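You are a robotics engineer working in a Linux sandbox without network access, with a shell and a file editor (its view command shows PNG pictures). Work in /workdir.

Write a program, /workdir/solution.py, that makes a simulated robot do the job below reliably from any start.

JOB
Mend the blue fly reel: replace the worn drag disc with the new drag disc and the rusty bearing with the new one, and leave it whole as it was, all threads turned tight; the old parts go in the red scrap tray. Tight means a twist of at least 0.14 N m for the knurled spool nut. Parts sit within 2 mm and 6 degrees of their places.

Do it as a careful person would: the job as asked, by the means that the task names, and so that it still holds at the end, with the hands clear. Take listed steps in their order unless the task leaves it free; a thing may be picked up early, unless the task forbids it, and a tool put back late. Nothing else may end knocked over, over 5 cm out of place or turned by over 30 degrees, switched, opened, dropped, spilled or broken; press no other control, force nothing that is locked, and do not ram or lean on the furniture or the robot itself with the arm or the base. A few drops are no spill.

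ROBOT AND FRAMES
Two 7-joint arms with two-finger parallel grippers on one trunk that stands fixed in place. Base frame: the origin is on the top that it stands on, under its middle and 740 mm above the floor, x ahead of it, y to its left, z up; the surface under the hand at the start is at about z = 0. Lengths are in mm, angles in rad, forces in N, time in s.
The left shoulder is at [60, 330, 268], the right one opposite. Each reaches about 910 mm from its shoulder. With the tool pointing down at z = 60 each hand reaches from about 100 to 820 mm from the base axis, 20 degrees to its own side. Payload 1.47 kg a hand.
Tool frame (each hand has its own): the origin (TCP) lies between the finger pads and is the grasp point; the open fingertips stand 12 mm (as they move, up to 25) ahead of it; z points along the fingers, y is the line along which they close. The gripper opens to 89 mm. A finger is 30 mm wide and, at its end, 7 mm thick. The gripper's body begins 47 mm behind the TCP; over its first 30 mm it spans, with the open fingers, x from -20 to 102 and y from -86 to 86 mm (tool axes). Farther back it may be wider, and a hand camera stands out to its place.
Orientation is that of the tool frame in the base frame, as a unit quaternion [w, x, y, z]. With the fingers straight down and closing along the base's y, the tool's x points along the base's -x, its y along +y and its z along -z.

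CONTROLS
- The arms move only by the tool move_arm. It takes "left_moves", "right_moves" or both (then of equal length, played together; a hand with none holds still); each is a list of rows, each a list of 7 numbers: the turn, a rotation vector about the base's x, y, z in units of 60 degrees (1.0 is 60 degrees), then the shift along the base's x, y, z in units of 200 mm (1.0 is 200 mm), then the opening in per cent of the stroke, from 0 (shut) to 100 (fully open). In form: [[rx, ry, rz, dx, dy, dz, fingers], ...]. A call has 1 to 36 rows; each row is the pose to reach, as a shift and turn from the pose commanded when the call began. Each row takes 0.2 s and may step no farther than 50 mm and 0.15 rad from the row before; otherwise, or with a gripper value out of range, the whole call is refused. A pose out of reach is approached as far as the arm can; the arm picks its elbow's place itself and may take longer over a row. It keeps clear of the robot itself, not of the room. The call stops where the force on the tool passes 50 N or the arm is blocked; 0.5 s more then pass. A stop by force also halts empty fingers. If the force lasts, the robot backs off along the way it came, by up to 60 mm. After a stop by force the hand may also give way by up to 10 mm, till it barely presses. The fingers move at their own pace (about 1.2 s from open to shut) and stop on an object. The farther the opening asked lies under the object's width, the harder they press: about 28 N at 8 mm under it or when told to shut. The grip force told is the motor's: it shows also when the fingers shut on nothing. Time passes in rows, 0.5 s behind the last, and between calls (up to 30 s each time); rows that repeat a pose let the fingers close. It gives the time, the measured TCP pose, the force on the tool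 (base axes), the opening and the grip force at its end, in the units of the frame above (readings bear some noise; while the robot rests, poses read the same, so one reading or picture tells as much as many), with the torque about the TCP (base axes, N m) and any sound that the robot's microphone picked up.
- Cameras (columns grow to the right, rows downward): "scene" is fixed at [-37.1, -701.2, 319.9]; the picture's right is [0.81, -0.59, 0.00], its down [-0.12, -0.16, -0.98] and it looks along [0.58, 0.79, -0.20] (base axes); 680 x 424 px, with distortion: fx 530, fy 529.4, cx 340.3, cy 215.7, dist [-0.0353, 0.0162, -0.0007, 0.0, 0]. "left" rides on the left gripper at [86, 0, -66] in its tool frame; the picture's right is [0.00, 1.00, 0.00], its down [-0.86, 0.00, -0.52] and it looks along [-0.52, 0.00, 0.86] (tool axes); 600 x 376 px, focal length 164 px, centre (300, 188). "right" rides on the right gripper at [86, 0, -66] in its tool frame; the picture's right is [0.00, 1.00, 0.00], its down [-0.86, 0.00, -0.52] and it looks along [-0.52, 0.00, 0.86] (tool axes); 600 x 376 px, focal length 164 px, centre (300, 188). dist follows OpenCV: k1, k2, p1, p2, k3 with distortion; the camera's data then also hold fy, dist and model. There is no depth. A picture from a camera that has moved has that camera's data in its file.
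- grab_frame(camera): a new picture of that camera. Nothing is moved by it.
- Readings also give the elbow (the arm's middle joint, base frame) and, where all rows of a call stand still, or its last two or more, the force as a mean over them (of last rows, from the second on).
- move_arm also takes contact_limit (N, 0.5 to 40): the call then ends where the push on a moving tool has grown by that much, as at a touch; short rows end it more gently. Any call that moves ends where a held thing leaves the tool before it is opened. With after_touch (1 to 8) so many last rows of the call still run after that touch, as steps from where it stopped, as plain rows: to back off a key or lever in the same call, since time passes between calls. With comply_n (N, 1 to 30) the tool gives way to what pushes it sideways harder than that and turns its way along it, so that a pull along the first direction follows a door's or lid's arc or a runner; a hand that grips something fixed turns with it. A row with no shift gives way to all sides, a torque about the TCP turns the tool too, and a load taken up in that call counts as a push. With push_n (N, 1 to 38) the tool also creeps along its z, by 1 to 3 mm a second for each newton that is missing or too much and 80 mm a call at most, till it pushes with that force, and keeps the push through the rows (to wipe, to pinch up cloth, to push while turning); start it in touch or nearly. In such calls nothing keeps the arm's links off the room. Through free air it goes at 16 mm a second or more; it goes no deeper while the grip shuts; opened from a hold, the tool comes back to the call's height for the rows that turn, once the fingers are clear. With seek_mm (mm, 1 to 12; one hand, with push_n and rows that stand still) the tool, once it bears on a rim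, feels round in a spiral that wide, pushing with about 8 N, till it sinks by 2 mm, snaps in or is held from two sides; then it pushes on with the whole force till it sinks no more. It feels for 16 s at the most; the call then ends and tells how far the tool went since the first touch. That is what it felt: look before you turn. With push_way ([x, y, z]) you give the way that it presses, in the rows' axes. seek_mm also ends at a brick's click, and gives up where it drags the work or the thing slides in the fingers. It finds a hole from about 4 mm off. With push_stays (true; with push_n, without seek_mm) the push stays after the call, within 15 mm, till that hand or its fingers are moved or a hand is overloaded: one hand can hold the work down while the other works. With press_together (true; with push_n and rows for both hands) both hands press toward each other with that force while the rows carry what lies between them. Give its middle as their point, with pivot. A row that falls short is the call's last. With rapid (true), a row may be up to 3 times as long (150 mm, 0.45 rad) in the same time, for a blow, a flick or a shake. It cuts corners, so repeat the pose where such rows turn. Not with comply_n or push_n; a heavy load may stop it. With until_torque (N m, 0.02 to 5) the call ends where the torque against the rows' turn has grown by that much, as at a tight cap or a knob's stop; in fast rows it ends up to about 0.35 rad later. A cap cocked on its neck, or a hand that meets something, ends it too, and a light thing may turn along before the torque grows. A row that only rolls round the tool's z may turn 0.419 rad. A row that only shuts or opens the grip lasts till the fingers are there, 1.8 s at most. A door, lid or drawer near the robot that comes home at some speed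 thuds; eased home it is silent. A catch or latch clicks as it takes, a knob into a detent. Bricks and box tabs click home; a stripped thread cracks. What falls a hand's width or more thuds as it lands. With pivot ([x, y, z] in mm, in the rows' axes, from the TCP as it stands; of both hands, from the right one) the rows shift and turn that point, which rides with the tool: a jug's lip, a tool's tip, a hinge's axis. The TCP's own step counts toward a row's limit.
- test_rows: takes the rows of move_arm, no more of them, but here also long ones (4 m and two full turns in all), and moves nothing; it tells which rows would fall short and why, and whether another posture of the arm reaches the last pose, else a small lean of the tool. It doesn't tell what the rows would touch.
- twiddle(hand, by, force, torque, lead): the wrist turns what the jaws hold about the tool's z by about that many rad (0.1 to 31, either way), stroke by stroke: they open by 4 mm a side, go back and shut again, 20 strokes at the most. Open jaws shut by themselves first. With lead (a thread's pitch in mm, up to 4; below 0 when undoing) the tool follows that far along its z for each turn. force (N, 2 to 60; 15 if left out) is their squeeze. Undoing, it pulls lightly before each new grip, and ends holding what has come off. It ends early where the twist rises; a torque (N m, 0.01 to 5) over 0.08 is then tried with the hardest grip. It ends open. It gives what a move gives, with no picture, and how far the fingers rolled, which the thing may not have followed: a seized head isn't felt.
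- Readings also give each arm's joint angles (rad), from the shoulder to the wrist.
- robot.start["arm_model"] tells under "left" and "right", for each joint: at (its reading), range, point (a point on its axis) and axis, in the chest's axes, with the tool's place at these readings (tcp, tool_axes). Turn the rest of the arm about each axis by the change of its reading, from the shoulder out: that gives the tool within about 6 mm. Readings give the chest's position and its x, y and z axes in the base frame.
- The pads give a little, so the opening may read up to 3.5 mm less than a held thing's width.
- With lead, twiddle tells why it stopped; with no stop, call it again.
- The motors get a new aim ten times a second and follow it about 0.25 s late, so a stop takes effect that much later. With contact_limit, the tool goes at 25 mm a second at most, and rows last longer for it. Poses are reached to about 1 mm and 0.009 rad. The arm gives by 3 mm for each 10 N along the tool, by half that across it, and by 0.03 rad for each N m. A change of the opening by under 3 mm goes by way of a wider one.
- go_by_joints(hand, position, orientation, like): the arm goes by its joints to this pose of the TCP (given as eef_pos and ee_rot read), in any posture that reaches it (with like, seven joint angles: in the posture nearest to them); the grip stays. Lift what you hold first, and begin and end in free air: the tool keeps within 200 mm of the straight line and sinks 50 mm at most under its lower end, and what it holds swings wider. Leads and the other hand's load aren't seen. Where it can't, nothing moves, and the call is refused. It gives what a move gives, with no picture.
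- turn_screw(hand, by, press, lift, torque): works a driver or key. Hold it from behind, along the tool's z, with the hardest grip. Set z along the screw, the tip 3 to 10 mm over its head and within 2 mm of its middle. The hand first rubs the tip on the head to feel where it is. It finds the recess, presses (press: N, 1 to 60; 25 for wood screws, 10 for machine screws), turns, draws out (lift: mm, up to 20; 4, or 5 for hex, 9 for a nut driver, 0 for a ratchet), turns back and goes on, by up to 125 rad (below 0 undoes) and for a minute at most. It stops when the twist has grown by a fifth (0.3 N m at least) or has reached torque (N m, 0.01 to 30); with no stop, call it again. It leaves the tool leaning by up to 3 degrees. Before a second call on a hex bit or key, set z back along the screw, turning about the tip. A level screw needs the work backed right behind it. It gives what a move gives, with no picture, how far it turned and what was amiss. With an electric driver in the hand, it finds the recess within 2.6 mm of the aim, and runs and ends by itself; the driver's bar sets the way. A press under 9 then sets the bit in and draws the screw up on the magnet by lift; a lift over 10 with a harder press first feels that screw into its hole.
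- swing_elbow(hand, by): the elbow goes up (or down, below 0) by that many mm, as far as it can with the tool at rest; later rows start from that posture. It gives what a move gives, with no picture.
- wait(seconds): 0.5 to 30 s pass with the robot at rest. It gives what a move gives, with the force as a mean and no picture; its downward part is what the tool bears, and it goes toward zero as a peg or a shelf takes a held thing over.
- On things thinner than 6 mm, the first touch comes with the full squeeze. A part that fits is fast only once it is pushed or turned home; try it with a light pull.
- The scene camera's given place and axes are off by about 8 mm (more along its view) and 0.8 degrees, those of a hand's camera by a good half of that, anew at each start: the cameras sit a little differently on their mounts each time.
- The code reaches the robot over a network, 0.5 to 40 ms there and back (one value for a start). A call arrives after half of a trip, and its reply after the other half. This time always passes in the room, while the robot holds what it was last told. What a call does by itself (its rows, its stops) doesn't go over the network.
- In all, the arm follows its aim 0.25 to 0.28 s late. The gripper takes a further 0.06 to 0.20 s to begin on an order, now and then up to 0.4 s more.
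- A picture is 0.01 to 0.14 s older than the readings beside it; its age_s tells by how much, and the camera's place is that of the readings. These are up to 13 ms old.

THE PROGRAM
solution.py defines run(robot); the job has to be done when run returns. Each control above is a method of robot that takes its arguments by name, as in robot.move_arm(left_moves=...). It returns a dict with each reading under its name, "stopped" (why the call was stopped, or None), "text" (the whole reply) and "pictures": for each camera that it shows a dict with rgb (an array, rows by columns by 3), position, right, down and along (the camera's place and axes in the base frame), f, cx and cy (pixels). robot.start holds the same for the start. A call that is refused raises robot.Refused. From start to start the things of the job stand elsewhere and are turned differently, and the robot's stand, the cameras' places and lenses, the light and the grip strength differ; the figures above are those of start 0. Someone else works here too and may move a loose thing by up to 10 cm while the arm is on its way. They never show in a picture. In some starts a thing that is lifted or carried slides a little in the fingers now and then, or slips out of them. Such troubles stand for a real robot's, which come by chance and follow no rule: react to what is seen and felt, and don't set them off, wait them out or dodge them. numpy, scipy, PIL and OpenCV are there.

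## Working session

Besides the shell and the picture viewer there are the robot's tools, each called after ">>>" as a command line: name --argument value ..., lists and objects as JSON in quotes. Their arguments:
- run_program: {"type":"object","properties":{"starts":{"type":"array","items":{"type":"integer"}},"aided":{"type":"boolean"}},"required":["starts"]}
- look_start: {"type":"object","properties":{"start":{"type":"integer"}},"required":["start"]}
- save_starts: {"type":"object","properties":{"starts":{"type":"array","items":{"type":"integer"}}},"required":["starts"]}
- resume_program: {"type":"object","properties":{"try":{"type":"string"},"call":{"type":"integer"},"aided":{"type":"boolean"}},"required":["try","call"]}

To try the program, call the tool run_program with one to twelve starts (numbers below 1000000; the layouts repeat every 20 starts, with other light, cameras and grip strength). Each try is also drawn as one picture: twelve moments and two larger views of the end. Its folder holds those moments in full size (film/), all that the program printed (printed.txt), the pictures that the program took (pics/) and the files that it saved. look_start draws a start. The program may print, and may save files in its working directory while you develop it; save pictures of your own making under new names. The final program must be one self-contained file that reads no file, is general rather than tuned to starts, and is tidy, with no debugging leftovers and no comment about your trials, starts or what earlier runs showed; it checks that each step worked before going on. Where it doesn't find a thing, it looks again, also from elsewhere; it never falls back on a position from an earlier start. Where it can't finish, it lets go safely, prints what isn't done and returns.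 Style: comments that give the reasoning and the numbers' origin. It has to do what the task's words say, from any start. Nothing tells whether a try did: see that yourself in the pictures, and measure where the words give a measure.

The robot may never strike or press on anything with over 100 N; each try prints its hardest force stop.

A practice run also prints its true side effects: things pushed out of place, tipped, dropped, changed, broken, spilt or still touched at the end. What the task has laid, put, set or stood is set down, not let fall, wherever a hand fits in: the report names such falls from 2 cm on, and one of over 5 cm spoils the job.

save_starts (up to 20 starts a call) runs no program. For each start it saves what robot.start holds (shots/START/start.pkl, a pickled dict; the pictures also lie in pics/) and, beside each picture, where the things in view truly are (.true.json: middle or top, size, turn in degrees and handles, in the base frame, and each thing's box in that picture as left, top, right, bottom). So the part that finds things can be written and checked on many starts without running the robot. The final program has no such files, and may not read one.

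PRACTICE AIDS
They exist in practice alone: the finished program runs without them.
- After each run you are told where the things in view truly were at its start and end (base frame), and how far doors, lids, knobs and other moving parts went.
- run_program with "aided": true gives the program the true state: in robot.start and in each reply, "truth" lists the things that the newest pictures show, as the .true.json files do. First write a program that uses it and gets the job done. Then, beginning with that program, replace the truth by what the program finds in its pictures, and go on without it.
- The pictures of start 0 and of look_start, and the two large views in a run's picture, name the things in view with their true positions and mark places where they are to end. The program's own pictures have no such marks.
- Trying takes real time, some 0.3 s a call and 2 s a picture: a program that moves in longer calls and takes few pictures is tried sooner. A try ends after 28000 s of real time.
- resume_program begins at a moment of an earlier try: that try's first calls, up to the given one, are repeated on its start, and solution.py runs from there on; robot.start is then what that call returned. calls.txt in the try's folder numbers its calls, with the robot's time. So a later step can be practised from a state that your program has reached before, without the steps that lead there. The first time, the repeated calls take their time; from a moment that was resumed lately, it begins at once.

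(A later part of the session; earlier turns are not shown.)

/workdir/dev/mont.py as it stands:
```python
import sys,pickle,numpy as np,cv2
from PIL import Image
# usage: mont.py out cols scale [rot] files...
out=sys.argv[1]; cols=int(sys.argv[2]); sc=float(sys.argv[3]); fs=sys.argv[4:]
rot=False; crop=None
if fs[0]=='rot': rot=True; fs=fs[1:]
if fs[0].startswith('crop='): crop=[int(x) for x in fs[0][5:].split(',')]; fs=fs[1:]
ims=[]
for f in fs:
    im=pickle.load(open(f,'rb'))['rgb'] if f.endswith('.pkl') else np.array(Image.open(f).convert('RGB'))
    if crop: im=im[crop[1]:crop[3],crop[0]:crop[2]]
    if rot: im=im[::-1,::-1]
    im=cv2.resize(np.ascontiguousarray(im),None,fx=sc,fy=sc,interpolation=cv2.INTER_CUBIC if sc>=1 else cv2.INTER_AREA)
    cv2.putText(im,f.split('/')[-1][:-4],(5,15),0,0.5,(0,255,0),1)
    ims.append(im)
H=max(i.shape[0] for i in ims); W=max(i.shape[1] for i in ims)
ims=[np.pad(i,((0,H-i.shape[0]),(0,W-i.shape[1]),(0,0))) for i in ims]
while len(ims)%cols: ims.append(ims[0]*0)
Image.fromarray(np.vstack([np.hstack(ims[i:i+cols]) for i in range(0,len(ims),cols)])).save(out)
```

View /workdir/pics/m1.png

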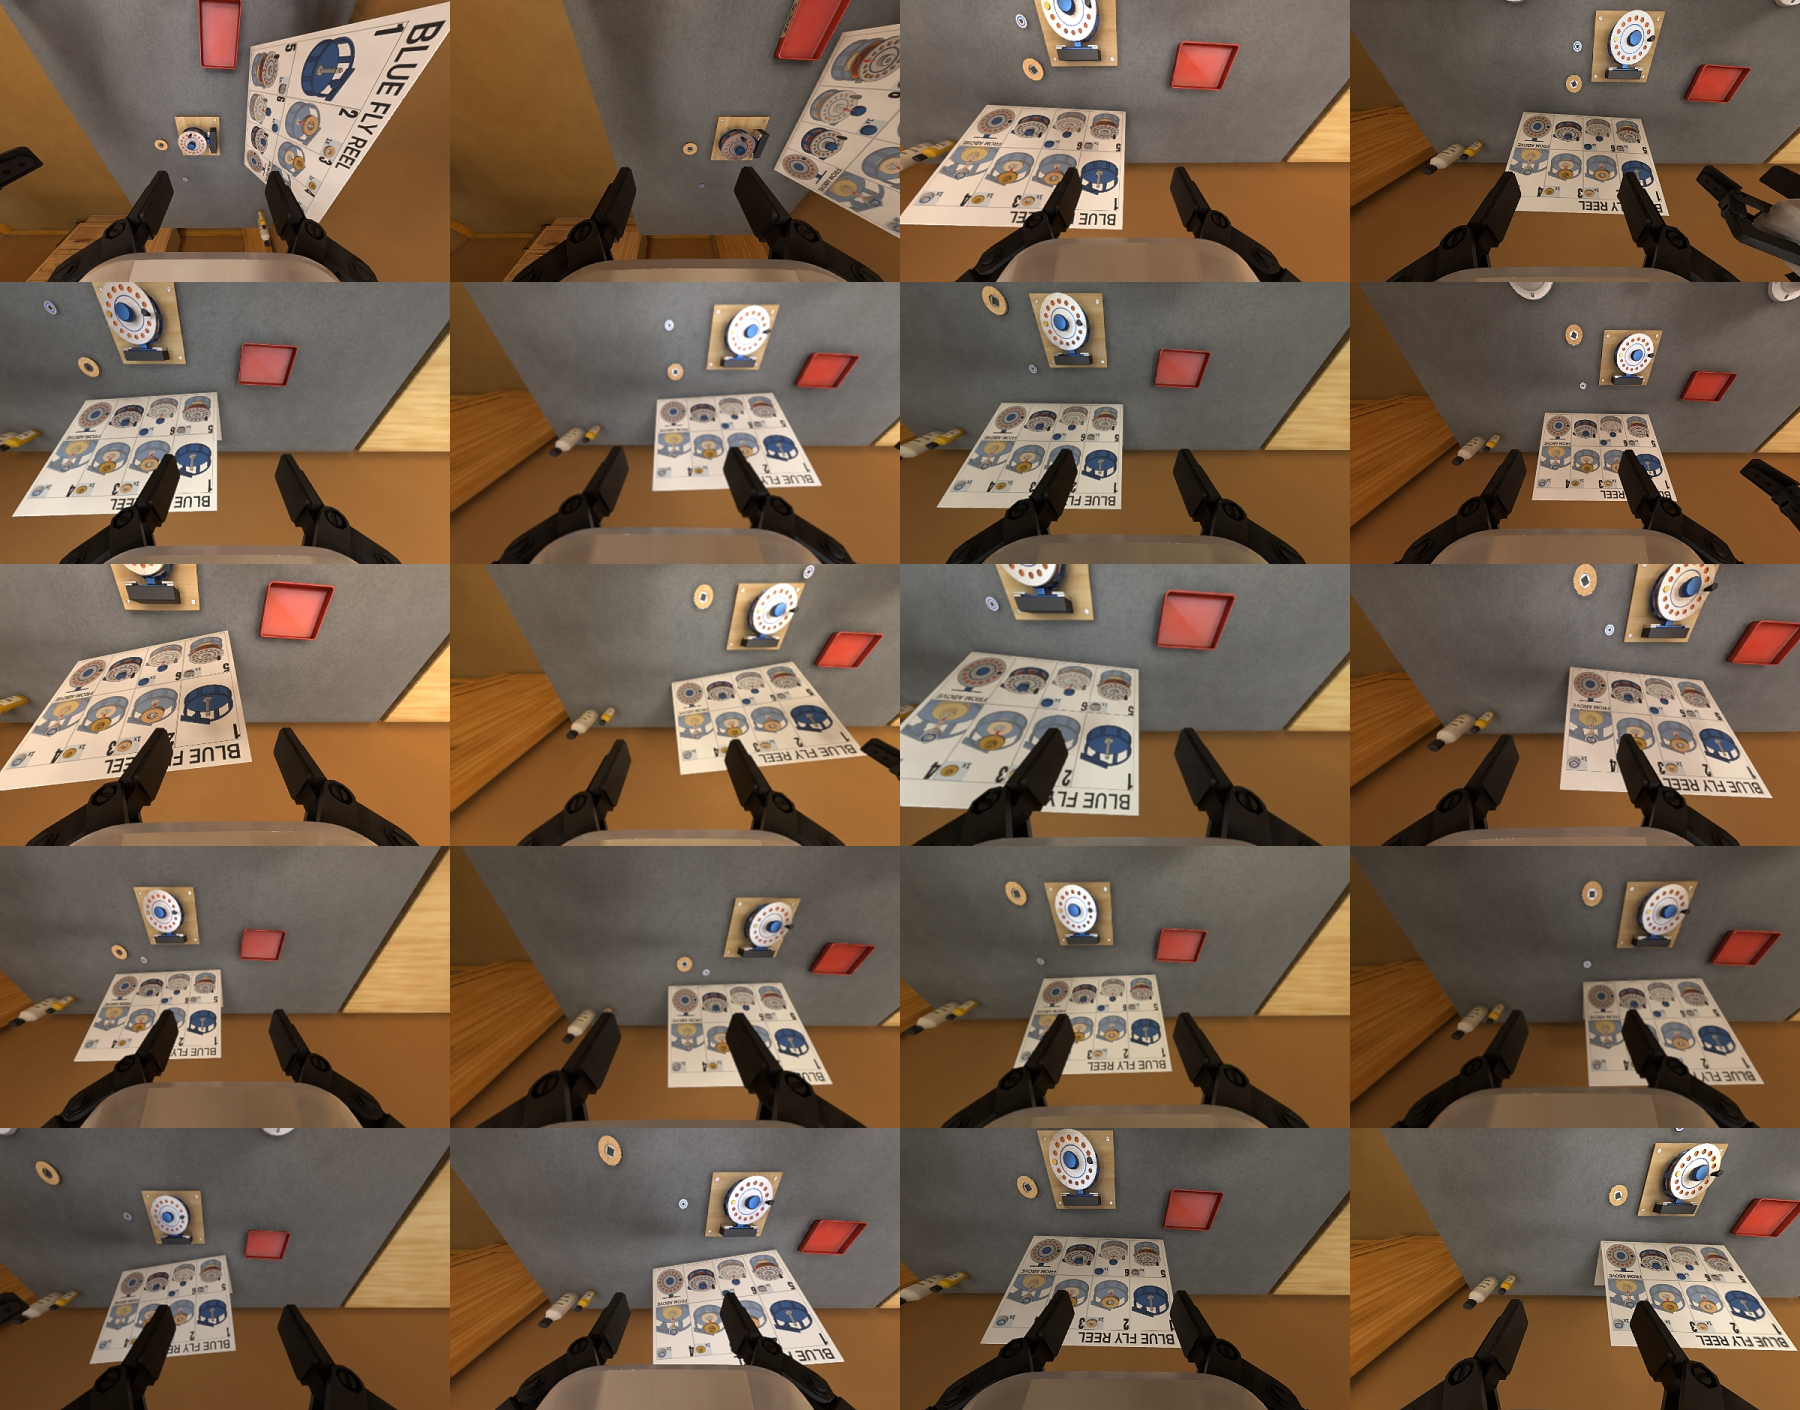

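```bash
cd /workdir; cat > src/10_head.py <<'E'
"""Mend the blue fly reel: swap its drag disc and its bearing.

The leaflet stacks the parts on the spindle in this order: drag disc (on a square seat), clutch
plate, bearing, spool, nut.  The program takes them off from the top, lays the good ones on free
table and the old ones in the tray, and builds the stack up again with the new ones.

Everything is found with the hand cameras, whose mounts are first calibrated on the reel.  A loose
thing is looked at again right before it is gripped, and each step is checked by the fingers'
opening, by the height at which the part bears, and in a picture.

Lengths are in mm, angles in rad, forces in N, all in the base frame unless said otherwise.
"""
from dataclasses import dataclass
from typing import NamedTuple

import cv2
import numpy as np
from scipy import ndimage
from scipy.optimize import least_squares
from scipy.spatial.transform import Rotation

# The reel on its board, measured in pictures and by touch.  The reel's own frame has its origin on
# the spindle and its x towards the block that holds the reel's foot.
BOARD_FRONT, BOARD_BACK, BOARD_HALF_WIDTH, BOARD_TOP = -62.0, 95.0, 85.0, 10.0
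SPINDLE_TOP = 74.0
REEL_TOP = 78.0
SPOOL_RING = 27.0             # radius of the blue line on the spool's face
HANDLE_ORBIT = 38.0           # from the spool's axis to its handle and its brass counterweight
THREAD_PITCH = 1.25
NUT_TORQUE = 0.23             # N m: the 0.14 asked for, plus four times the noise of the reading

TRAY_HALF = (70.0, 50.0)
TRAY_FLOOR, TRAY_RIM = 4.0, 22.0
LEAFLET_TOP = 265.0           # the tallest thing on the table

STROKE = 89.0                 # the gripper's full opening
ARM_SPAN = 635.0              # shoulder to wrist: 649 by the arm model, less a margin
WRIST_IN_TOOL = (76.0, 247.0)  # the wrist lies so far beside the tool's axis and behind the TCP
OVER_LEAFLET = 330.0          # a TCP height at which even the held spool clears the leaflet


class GiveUp(Exception):
    """The job cannot go on."""


class Setback(Exception):
    """A step did not work out; it can be tried again after a new look."""


def unit(angle):
    return np.stack([np.cos(angle), np.sin(angle)], -1)


def angle_of(vector):
    return float(np.arctan2(vector[1], vector[0]))


def wrap(angle, period=2 * np.pi):
    return (angle + period / 2) % period - period / 2


def turned(points, angle):
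    c, s = np.cos(angle), np.sin(angle)
    return np.asarray(points, float) @ np.array([[c, s], [-s, c]])


def at_height(xy, z):
    xy = np.asarray(xy, float)
    return np.concatenate([xy, np.broadcast_to(z, xy.shape[:-1])[..., None]], -1)


def length(vectors):
    return np.linalg.norm(vectors, axis=-1)


class Place(NamedTuple):
    """Where a thing lies on the table and how it is turned."""
    xy: np.ndarray
    yaw: float

    def to_base(self, points):
        return self.xy + turned(points, self.yaw)

    def box_distance(self, xy, half, middle=(0.0, 0.0)):
        """Distance of points from a rectangle that is given in this frame; negative inside."""
        beyond = np.abs(turned(xy - self.xy, -self.yaw) - middle) - half
        return length(np.maximum(beyond, 0)) + np.minimum(beyond.max(-1), 0)


def board_distance(reel, xy):
    return reel.box_distance(xy, ((BOARD_BACK - BOARD_FRONT) / 2, BOARD_HALF_WIDTH),
                             ((BOARD_BACK + BOARD_FRONT) / 2, 0.0))


@dataclass(eq=False)
class Part:
    """A round part of the reel.  Its heights count from its own underside."""
    name: str
    radius: float
    face: float               # height of the upper edge of its widest circle
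    height: float
    width: float              # diameter at which it is gripped
    grip_height: float        # height of the fingertips when it is gripped
    seat: float               # z of its underside in the whole reel
    on_spindle: bool = True
    xy: np.ndarray = None     # where it was last known to be
    level: float = 0.0        # z of what it lies on, when it is off the spindle


E
cat > src/20_arm.py <<'E'
# ------------------------------------------------------------------------------------------ arms

def tip_length(gap):
    """How far the fingertips stand ahead of the TCP: they swing on 55 mm links, 12 mm when open."""
    return np.sqrt(55.0 ** 2 - (gap / 2 - 8.9) ** 2) - 29.75


class Pose(NamedTuple):
    """A tool pose with the fingers down.  The camera stands out towards heading, and a lean tips
    the fingers that way too, about the line along which they close."""
    xy: np.ndarray
    z: float
    heading: float
    lean: float = 0.0

    @property
    def position(self):
        return at_height(self.xy, self.z)

    @property
    def rotation(self):
        return Rotation.from_euler("ZXY", [self.heading, np.pi, self.lean])

    def at(self, z):
        return self._replace(z=z)


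class Hand:
    """One arm.  Rows count from the commanded pose, which the readings only give to about 1 mm,
    so the hand keeps its own estimate of it: the aim."""

    def __init__(self, robot, side, readings):
        self.robot, self.side, self.readings = robot, side, readings
        self.sign = 1 if side == "left" else -1
        self.shoulder = np.array([60.0, 330.0 * self.sign])
        self.opening = STROKE
        self.mount = np.zeros(6)      # the camera's error: shift and turn in its own axes
        self.folded = False           # in a posture that only go_by_joints gets it out of
        self.aim_position, self.aim_rotation = self.position, self.rotation

    def read(self, name):
        return self.readings[f"{self.side}_{name}"]

    @property
    def position(self):
        return np.array(self.read("eef_pos"), float)

    @property
    def rotation(self):
        return Rotation.from_quat(np.roll(self.read("ee_rot"), -1))

    @property
    def gap(self):
        return self.read("finger_gap")

    @property
    def pose(self):
        """The measured pose, its heading counted from the arm's own direction as the wrist is."""
        xy, x_axis = self.position[:2], self.rotation.apply([1, 0, 0])
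        near = self.azimuth(xy) + self.sign * self.read("joint angles")[6] / 2
        return Pose(xy, self.position[2], near + wrap(angle_of(x_axis) - near), np.arcsin(x_axis[2]))

    def azimuth(self, xy):
        return angle_of(xy - self.shoulder)

    def distance(self, xy):
        return length(xy - self.shoulder)

    def ceiling(self, xy, lean=0.0):
        """The greatest TCP height over xy that the arm spans, or -inf if it spans none."""
        out, up = turned([-WRIST_IN_TOOL[0], WRIST_IN_TOOL[1]], lean)
        spare = ARM_SPAN ** 2 - (self.distance(xy) + out) ** 2
        return 268.0 - up + np.sqrt(spare) if spare > 0 else -np.inf      # 268: the shoulder's z

    def lean_for(self, xy, z):
        """The least outward lean with which the hand gets to a place, or None."""
        return next((a for a in np.radians([0, 6, 10, 14, 18, 22, 26]) if self.ceiling(xy, a) >= z), None)

    def strain(self, xy):
        """How ill a place suits this arm.  Far out it is stretched; close in, the elbow swings
        out backwards, where a wall may be."""
        reach = self.distance(xy)
        return max(0.0, reach - 600.0) + 10 * max(0.0, reach - 690.0) + 2 * max(0.0, 330.0 - reach)

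    def call(self, control, **arguments):
        """Runs a control that leaves the commanded pose wherever the tool ended."""
        reply = getattr(self.robot, control)(**arguments)
        self.readings.update(reply)
        self.aim_position, self.aim_rotation = self.position, self.rotation
        return reply

    def rows(self, poses):
        rows, before = [], np.zeros(3)
        for pose in poses:
            turn = (pose.rotation * self.aim_rotation.inv()).as_rotvec()
            if length(turn - before) > np.pi:       # go on past half a turn, not back round
                turn -= 2 * np.pi * turn / length(turn)
            before = turn
            shift = pose.position - self.aim_position
            opening = np.clip(100 * self.opening / STROKE, 0, 100)
            rows.append([float(v) for v in (*turn / (np.pi / 3), *shift / 200, opening)])
        return {f"{self.side}_moves": rows}

    def play(self, poses, **options):
        """Moves through the poses.  Tells whether the hand got to the last one unhindered."""
        for first in range(0, len(poses), 20):
            piece = poses[first:first + 20]
            reply = self.call("move_arm", **self.rows(piece), **options)
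            miss = self.position - piece[-1].position
            twist = (self.rotation * piece[-1].rotation.inv()).as_rotvec()
            if reply["stopped"] or length(miss) > 6 or length(twist) > 0.05:
                return False
            # The arm's error has a mean of zero, so a miss that stays is an error of the aim.
            self.aim_position = piece[-1].position + 0.3 * miss
            self.aim_rotation = Rotation.from_rotvec(0.3 * twist) * piece[-1].rotation
        return True

    def nudge(self, shift=(0.0, 0.0, 0.0)):
        """One row that only shifts the tool, or only moves the fingers."""
        row = [0, 0, 0, *(float(v) / 200 for v in shift), float(np.clip(100 * self.opening / STROKE, 0, 100))]
        self.readings.update(self.robot.move_arm(**{f"{self.side}_moves": [row]}))
        self.aim_position = self.aim_position + shift

    def set_gap(self, opening):
        self.opening = opening
        self.nudge()

    def press(self, force, turn=0.0, rows=2, **options):
        """Pushes along the fingers with a force while turning about the vertical."""
        opening = float(100 * self.opening / STROKE)
        moves = [[0, 0, float(turn * k / rows / (np.pi / 3)), 0, 0, 0, opening] for k in range(1, rows + 1)]
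        return self.call("move_arm", **{f"{self.side}_moves": moves}, push_n=force, **options)

    def path(self, start, *goals, step=36.0):
        """Poses from start through the goals, on arcs about the shoulder: these keep clear of
        the arm's own base and keep the wrist within its range."""
        def polar(pose):
            return np.array([self.distance(pose.xy), self.azimuth(pose.xy), *pose[1:]])
        poses = []
        for a, b in zip(map(polar, (start, *goals)), map(polar, goals)):
            change = b - a
            way = length([change[0], change[1] * max(a[0], b[0]), change[2]])
            count = int(max(way / step, length(change[3:]) / 0.12)) + 1     # a row may turn 0.15
            for k in range(1, count + 1):
                reach, azimuth, *rest = a + change * k / count
                poses.append(Pose(self.shoulder + reach * unit(azimuth), *rest))
        return poses

    def go(self, goal, step=36.0, **options):
        now = self.pose
        goal = goal._replace(heading=now.heading + wrap(goal.heading - now.heading))
        return self.play(self.path(now, goal, step=step), **options)

    def settle(self, goal, tolerance=0.35):
        """Brings the measured TCP onto the goal.  The arm keeps its error over steps of less than
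        half a mm, so the last of it is taken out with such steps."""
        for _ in range(10):
            miss = goal.position - self.position
            if length(miss * [1, 1, 0.6]) < tolerance:
                return
            self.nudge(miss * (0.7 if length(miss) > 0.9 else min(1.0, 0.45 / length(miss))))

    def test(self, poses):
        """What the robot has against a path; empty if nothing."""
        sample = [poses[i] for i in np.unique(np.linspace(len(poses) - 1, 0, 30).astype(int))]
        text = self.robot.test_rows(**self.rows(sample))["text"]
        return "" if "every row is in reach" in text else text

    def go_by_joints(self, goal, like):
        """Changes the arm's posture.  like holds the joints for an arm that points along x."""
        like = [like[0] - self.sign * self.azimuth(goal.xy), *like[1:]]
        try:
            reply = self.call("go_by_joints", hand=self.side, position=goal.position.tolist(),
                              orientation=np.roll(goal.rotation.as_quat(), 1).tolist(),
                              like=np.clip(like, -3.05, 3.05).tolist())
        except self.robot.Refused:
            return False
        return not reply["stopped"]

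    def rest_pose(self):
        """High enough for the other arm to work underneath, and inside the shoulders' width."""
        azimuth = -0.09 * self.sign
        return Pose(self.shoulder + 420.0 * unit(azimuth), 500.0, azimuth)

    def look(self):
        """A picture may be older than the pose beside it, so the arm comes to rest first."""
        self.readings.update(self.robot.wait(seconds=0.5))
        return View(self.robot.grab_frame(camera=self.side)["pictures"][self.side], self)


E
cat > src/30_view.py <<'E'
# -------------------------------------------------------------------------------------- pictures

class View:
    """A hand camera's picture.  Its colours are kept as logarithms relative to the grey table,
    which takes out exposure and colour cast: lightness, warmth (red over blue) and greenness."""

    def __init__(self, picture, hand):
        self.hand, self.picture = hand, picture
        self.rgb = np.asarray(picture["rgb"], np.float32)
        axes = np.array([picture["right"], picture["down"], picture["along"]], float).T
        self.given_axes = Rotation.from_matrix(axes).as_matrix()
        self.centre = np.array([picture["cx"], picture["cy"]]) - 0.5
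        red, green, blue = np.log(self.rgb + 6).transpose(2, 0, 1)
        self.colours = np.dstack([(red + green + blue) / 3, red - blue, green - (red + blue) / 2])
        self.table = self.bare_table()
        if self.table.any():
            self.colours -= np.median(self.colours[self.table], 0)

    def bare_table(self):
        """The pixels of the table: large, smooth and grey.  Paper is greyish too, but it is cut
        into small pieces by its print, and lighter."""
        smooth = cv2.GaussianBlur(self.colours, (0, 0), 1.3)
        slope = np.sqrt(sum(np.gradient(smooth, axis=k) ** 2 for k in (0, 1)).sum(-1))
        light, warm, green = smooth.transpose(2, 0, 1)
        grey = (slope < 0.035) & (np.abs(warm - 0.15) < 0.32) & (np.abs(green) < 0.1) & (light > 3.5)
        labels, count = ndimage.label(ndimage.binary_opening(grey, iterations=2))
        if count == 0:
            return labels > 0
        sizes = np.bincount(labels.ravel())
        lightness = np.bincount(labels.ravel(), light.ravel()) / np.maximum(sizes, 1)
        sizes[0] = 0
        return ((sizes > 1500) & (np.abs(lightness - lightness[sizes.argmax()]) < 0.3))[labels]

    @property
    def position(self):
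        return self.picture["position"] + self.given_axes @ self.hand.mount[:3]

    def project(self, points):
        """Columns and rows of points; far outside the picture for points behind the camera."""
        axes = self.given_axes @ cv2.Rodrigues(self.hand.mount[3:])[0]
        seen = (points - self.position) @ axes
        ahead = seen[..., 2:]
        return np.where(ahead > 1, self.centre + self.picture["f"] * seen[..., :2] / np.maximum(ahead, 1), -1e4)

    def sample(self, image, points, outside=0.0):
        """The image's values at a two-dimensional array of points."""
        return self.sample_pixels(image, self.project(points), outside)

    @staticmethod
    def sample_pixels(image, pixels, outside=0.0):
        return cv2.remap(np.asarray(image, np.float32), np.clip(pixels, -1e4, 1e4).astype(np.float32), None,
                         cv2.INTER_LINEAR, borderValue=(outside,) * 4)


def grid(middle, half, cell):
    """A square of xy points; its rows run along x and its columns along y."""
    steps = np.arange(-int(half / cell), int(half / cell) + 1) * cell
    return middle + np.stack(np.meshgrid(steps, steps, indexing="ij"), -1)


E
cat > src/50_table.py <<'E'
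# ------------------------------------------------------------------------------------- the bench

class Bench:
    """What stands where.  Whatever was never seen as bare table and is no known low thing counts
    as tall: the leaflet, bottles, walls, the robot's bases and the table's edges."""
    CELL = 5.0

    def __init__(self, parts):
        self.parts = parts
        self.reel = self.tray = None
        self.cells = grid(np.array([350.0, 0.0]), 750.0, self.CELL)
        self.bare = np.zeros(self.cells.shape[:2], bool)
        self.from_tall = np.zeros(self.bare.shape)

    def add(self, view):
        # Flat rays are left out: they pass over low things and run into the gripper's grey body.
        steep = length(self.cells - view.position[:2]) < 1.5 * view.position[2]
        self.bare |= steep & (view.sample(view.table, at_height(self.cells, 0.0)) > 0.5)
        low = self.bare.copy()
        if self.reel:
            low |= board_distance(self.reel, self.cells) < 20
        if self.tray:
            low |= self.tray.box_distance(self.cells, TRAY_HALF) < 15
        labels, _ = ndimage.label(~low)
        low |= np.bincount(labels.ravel())[labels] * self.CELL ** 2 < 80 ** 2      # small parts
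        self.from_tall = self.CELL * (ndimage.distance_transform_edt(low) - ndimage.distance_transform_edt(~low))

    def lookup(self, field, xy):
        index = np.clip(np.round((xy - self.cells[0, 0]) / self.CELL).astype(int), 0, len(field) - 1)
        return field[index[..., 0], index[..., 1]]

    def room(self, points, but=None):
        """For each point, the level distance to the nearest thing that stands as high as it."""
        xy, z = points[..., :2], points[..., 2]
        things = [(self.lookup(self.from_tall, xy), LEAFLET_TOP)]
        if self.reel:
            things += [(board_distance(self.reel, xy), BOARD_TOP),
                       (self.reel.box_distance(xy, (65.0, 50.0), (15.0, 0.0)), REEL_TOP)]     # with its block
        if self.tray:
            things.append((np.abs(self.tray.box_distance(xy, TRAY_HALF) + 3) - 3, TRAY_RIM))
        things += [(length(xy - part.xy) - part.radius, part.level + part.height) for part in self.parts
                   if part is not but and part.xy is not None and not part.on_spindle]
        return np.min([np.where(z < 1.1 * top, distance, np.inf) for distance, top in things], 0)

    def room_for_hand(self, pose, gap, but=None):
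        """The least room round the fingers, their links, the gripper's body and the camera."""
        tip, half = tip_length(gap), gap / 2
        outline = [(x, y, z) for y, z in ((half, tip), (half + 7, tip), (half + 20, tip - 30), (half + 42, -30))
                   for x in (-15, 0, 15)] + [(-35, 50, -47), (60, 25, -47), (105, 25, -47)]
        outline = np.vstack([outline, np.array(outline) * [1, -1, 1]])
        return min(self.room(pose.position + pose.rotation.apply(outline), but).min(), 100.0)

    def spots(self, hand, part):
        """Places to lay a part down, best first, and their merits: near the reel, in easy reach,
        with room for the fingers, and for the whole hand beside tall things and the trunk."""
        xy = self.cells[::3, ::3][self.bare[::3, ::3]]
        reach = hand.distance(xy)
        beside = self.room(at_height(xy, 0.0), part) - part.radius
        merit = (6 * np.minimum(beside, 45) + 30 * np.minimum(beside - 20, 0) - length(xy - self.reel.xy)
                 + 2 * np.minimum(self.lookup(self.from_tall, xy), 110) + 4 * np.minimum(length(xy), 190)
                 - 4 * np.maximum(np.abs(reach - 440) - 150, 0))
        order = np.argsort(-merit)
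        return xy[order], merit[order]


E
cat > dev/t_table.py <<'E'
import sys,pickle,glob,types
from PIL import Image
exec(''.join(open(f).read() for f in sorted(glob.glob('src/*.py'))))
H=types.SimpleNamespace(mount=np.zeros(6))
ims=[]
for s in [0,2,3,6,7,9,10,13,16,19]:
    d=pickle.load(open(f'shots/{s}/start.pkl','rb'))
    for k in ('left','right'):
        v=View(d['pictures'][k],H); im=d['pictures'][k]['rgb'].copy(); im[v.table,1]=200
        ims.append(cv2.resize(im,None,fx=.6,fy=.6,interpolation=cv2.INTER_AREA))
for f in ['002_start0/r4','002_start0/d2','008_start0/g22','008_start0/o25']:
    P=pickle.load(open('runs/'+f+'.pkl','rb')); v=View(P,H); im=P['rgb'].copy(); im[v.table,1]=200
    ims.append(cv2.resize(im,None,fx=.6,fy=.6,interpolation=cv2.INTER_AREA))
Image.fromarray(np.vstack([np.hstack(ims[i:i+4]) for i in range(0,24,4)])).save('pics/m1.png')
E
python3 dev/t_table.py; R=runs/008_start0; python3 dev/mont.py pics/m2.png 5 2.2 crop=220,150,380,280 $R/g{50,19,22,25,28}.pkl $R/o{50,19,22,25,28}.pkl
```

```text
(no output)
```

View /workdir/pics/m1.png

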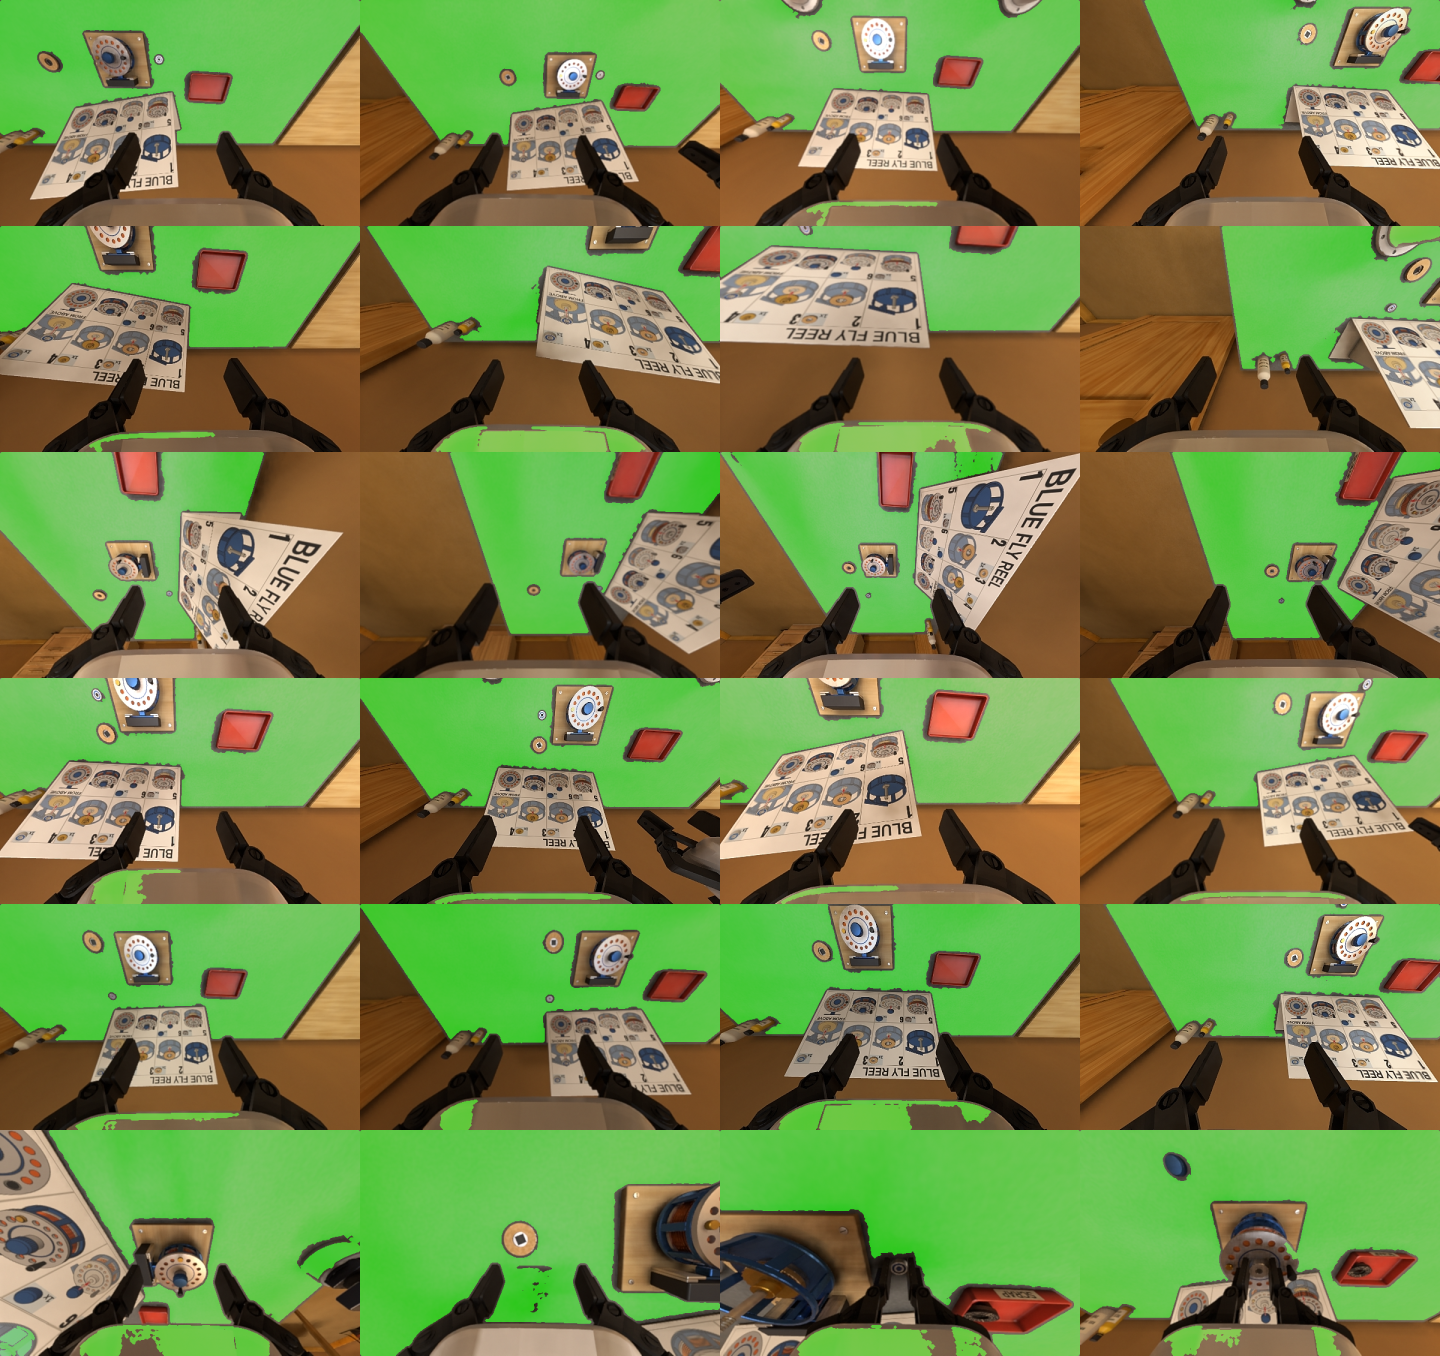

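View /workdir/pics/m2.png

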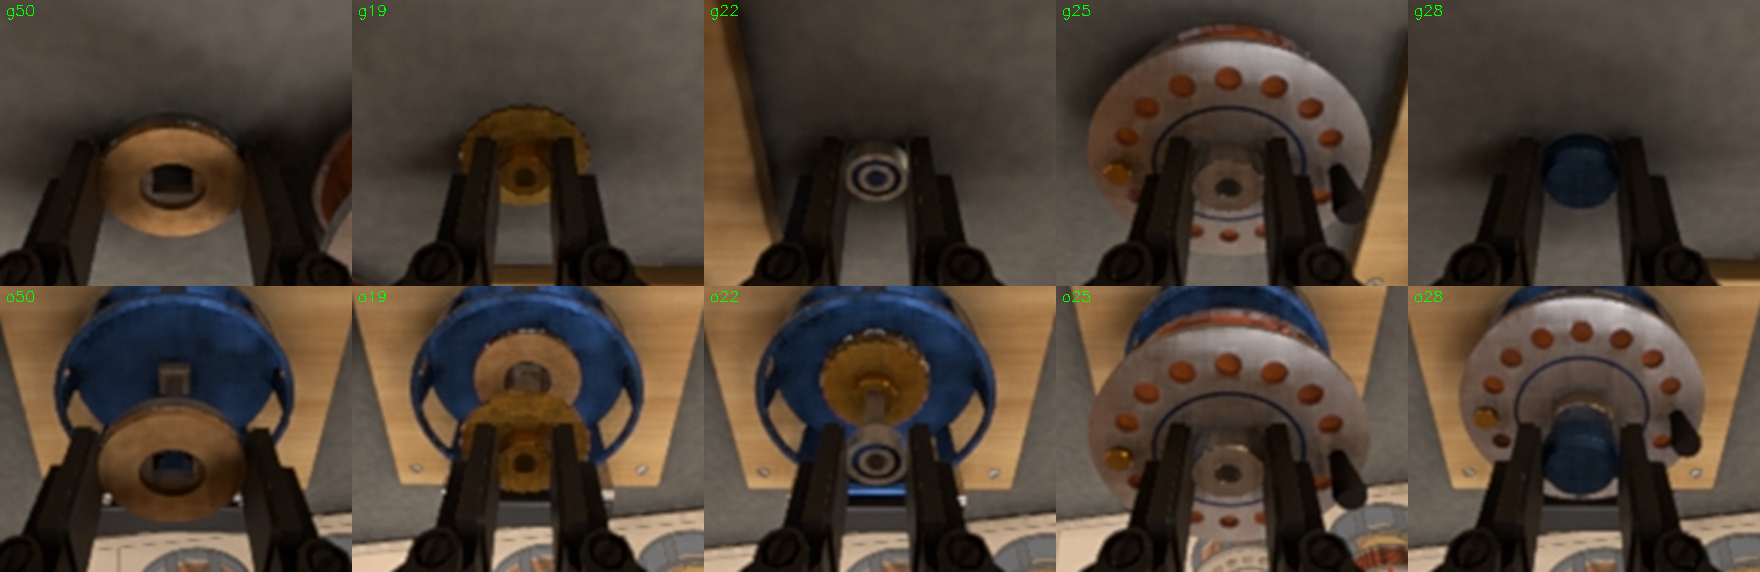

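```bash
cd /workdir; python3 - <<'E'
s=open('src/30_view.py').read()
s=s.replace("""        labels, count = ndimage.label(""","""        grey[305:] = False            # the gripper's own grey body
        labels, count = ndimage.label(""").replace("(sizes > 1500)","(sizes > 6000)")
open('src/30_view.py','w').write(s)
s=open('src/50_table.py').read()
s=s.replace("        # Flat rays are left out: they pass over low things and run into the gripper's grey body.\n","        # Flat rays are left out: a pixel covers too much table there.\n")
open('src/50_table.py','w').write(s)
E
cat > dev/common.py <<'E'
import sys,pickle,glob,types,json,os,time
from PIL import Image
exec(''.join(open(f).read() for f in sorted(glob.glob('/workdir/src/*.py'))))
np.set_printoptions(suppress=True,linewidth=200,precision=2)
def tr(T,name):
    for t in T or []:
        if name==t['name']: return t
def sheet(ims,cols,out):
    H=max(i.shape[0] for i in ims); W=max(i.shape[1] for i in ims)
    ims=[np.pad(i,((0,H-i.shape[0]),(0,W-i.shape[1]),(0,0))) for i in ims]
    while len(ims)%cols: ims.append(ims[0]*0)
    Image.fromarray(np.vstack([np.hstack(ims[i:i+cols]) for i in range(0,len(ims),cols)]).astype(np.uint8)).save(out)
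E
cat > dev/t_prof.py <<'E'
exec(open('dev/common.py').read())
H=types.SimpleNamespace(mount=np.array([2.1,-2.1,-7,*np.radians([.45,-.46,-.39])]))
ims=[]
for name,h,R,fs in [('new drag disc',9,25,['002_start0/d2','002_start0/d1','008_start0/g50']),('new bearing',7,11,['002_start0/b1','008_start0/g22','006_start0/d1']),('clutch plate',4,24,['006_start0/j45','008_start0/g19','006_start0/b3','006_start0/b1']),('knurled spool nut',11.5,14,['005_start0/n6','008_start0/g28','002_start0/r3']),('reel spool',28.4,50,['006_start0/j64','005_start0/s4']),('rusty bearing',7,11,['006_start0/a3','006_start0/i52','006_start0/j52']),('worn drag disc',9,25,['006_start0/c3','006_start0/i31','006_start0/c1'])]:
    for f in fs:
        P=pickle.load(open('runs/'+f+'.pkl','rb')); v=View(P,H); t=tr(P['truth'],name); c=np.array(t['centre'][:2]); z=t['foot_top_z'][0]+h
        ims.append(v.sample(v.rgb,at_height(grid(c,R*1.5,R*1.5/100.1),z)))
        rs=np.arange(0.1,1.3,0.15)*R
        pr=np.median(v.sample(v.colours,at_height(c+rs[:,None,None]*unit(np.linspace(0,6.28,40)),z)),1)
        print(name[:9],f[-3:],' | '.join('%.1f %.1f %.2f'%tuple(p) for p in pr[1:]))
sheet(ims,7,'pics/m1.png')
E
python3 dev/t_prof.py
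```

```text
new drag  /d2 -0.2 -0.1 -0.02 | 0.9 -0.1 -0.02 | 0.5 0.5 0.07 | 0.5 0.5 0.07 | 0.5 0.5 0.07 | 0.2 0.3 0.02 | -0.0 -0.1 -0.00
new drag  /d1 -0.7 -0.0 -0.01 | -0.2 0.2 -0.02 | 0.3 0.6 0.06 | 0.3 0.6 0.06 | 0.3 0.6 0.07 | -0.0 0.4 0.02 | -0.4 -0.0 -0.00
new drag  g50 -1.1 0.3 -0.02 | -0.8 0.7 0.06 | -0.3 0.7 0.07 | -0.3 0.7 0.07 | -0.1 0.6 0.06 | -0.2 0.5 0.04 | -0.9 0.3 0.00
new beari /b1 -0.1 -0.0 -0.00 | 0.8 -0.1 -0.01 | 0.6 -0.3 -0.05 | 0.3 -0.5 -0.08 | 0.8 -0.2 -0.03 | 0.6 -0.1 -0.00 | -0.1 -0.0 -0.00
new beari g22 -0.8 -0.1 -0.12 | -0.2 0.0 -0.03 | -0.5 0.1 -0.03 | -0.8 0.1 -0.05 | -0.3 0.1 -0.02 | -0.5 0.1 -0.00 | -0.8 0.2 0.00
new beari /d1 -0.3 0.2 -0.07 | 0.3 -0.1 -0.07 | 0.3 -0.3 -0.12 | 0.3 -0.3 -0.14 | 0.4 -0.1 -0.08 | 0.2 0.0 -0.03 | -0.1 0.1 -0.01
clutch pl j45 -0.3 1.2 0.31 | 0.1 0.9 0.29 | 0.3 0.9 0.29 | 0.2 0.9 0.29 | 0.3 0.9 0.26 | 0.0 0.4 0.09 | -0.0 -0.0 -0.00
clutch pl g19 -1.2 1.5 0.38 | -1.3 1.4 0.32 | -1.3 1.0 0.18 | -1.2 0.7 0.10 | -0.9 0.9 0.16 | -0.8 0.4 0.04 | -0.6 0.1 0.00
clutch pl /b3 0.9 0.3 0.21 | 0.7 0.5 0.25 | 0.8 0.5 0.28 | 0.7 0.6 0.29 | 0.8 0.6 0.27 | 0.4 -0.3 -0.01 | 0.3 -1.1 -0.00
clutch pl /b1 -0.8 1.3 0.30 | -1.0 1.8 0.44 | -0.9 1.5 0.39 | -0.8 1.5 0.38 | -0.7 1.4 0.34 | -0.7 0.2 -0.03 | -1.1 -0.9 -0.02
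knurled s /n6 -0.6 -1.0 -0.02 | -0.6 -1.0 -0.02 | -0.6 -0.9 -0.03 | -0.6 -0.9 -0.04 | -0.6 -0.5 -0.02 | -0.2 -0.1 -0.01 | -0.2 -0.1 -0.00
knurled s g28 -1.2 -0.8 0.01 | -1.1 -0.8 0.01 | -1.1 -0.8 -0.00 | -1.0 -0.7 -0.01 | -0.9 -0.4 -0.02 | -0.9 -0.1 -0.00 | -1.1 -0.0 -0.00
knurled s /r3 0.6 -1.1 0.03 | 0.5 -1.1 0.03 | 0.5 -1.1 0.02 | 0.5 -1.1 0.01 | 0.4 -0.9 -0.03 | 0.9 -0.2 -0.02 | 1.0 -0.2 -0.01
reel spoo j64 0.2 -0.0 -0.04 | 0.5 -0.1 -0.04 | 0.3 -0.2 -0.07 | 0.2 0.1 -0.07 | 0.5 -0.1 -0.04 | 0.3 -0.1 -0.03 | -0.2 -0.1 0.00
reel spoo /s4 1.0 -0.2 -0.01 | 1.0 -0.2 -0.01 | 0.7 -0.4 -0.06 | 0.6 -0.1 -0.04 | 0.9 -0.1 -0.03 | 0.5 -0.0 -0.01 | 0.1 0.4 0.06
rusty bea /a3 0.2 0.1 -0.01 | -0.3 0.3 -0.03 | -0.7 0.8 -0.07 | -0.7 0.9 -0.04 | -0.8 1.5 0.35 | 0.4 0.7 0.24 | 0.6 0.7 0.28
rusty bea i52 -2.5 0.2 -0.17 | -2.3 0.5 -0.19 | -2.2 0.5 -0.20 | -2.3 0.5 -0.20 | -1.7 0.4 -0.13 | -1.3 0.3 -0.04 | -1.3 0.3 -0.02
rusty bea j52 -1.1 1.1 -0.18 | -0.8 0.9 -0.10 | -0.7 0.9 -0.08 | -0.7 0.9 -0.09 | -0.6 0.9 -0.18 | -0.4 0.8 -0.29 | -0.3 0.8 -0.35
worn drag /c3 0.8 -0.2 -0.01 | -0.3 -0.1 -0.02 | -0.7 0.2 -0.01 | -0.7 0.3 -0.01 | -0.5 0.2 -0.02 | 0.1 -1.0 -0.03 | 0.3 -1.2 0.02
worn drag i31 -1.9 -0.1 -0.05 | -2.1 0.2 -0.06 | -1.6 0.5 -0.01 | -1.6 0.5 -0.00 | -1.5 0.5 -0.01 | -1.4 0.2 -0.03 | -1.2 0.1 -0.02
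worn drag /c1 -0.5 0.2 -0.01 | -1.2 0.2 -0.01 | -1.2 0.4 -0.01 | -1.2 0.5 0.00 | -1.0 0.4 -0.01 | -1.2 -0.3 -0.06 | -1.2 -0.9 -0.01
```

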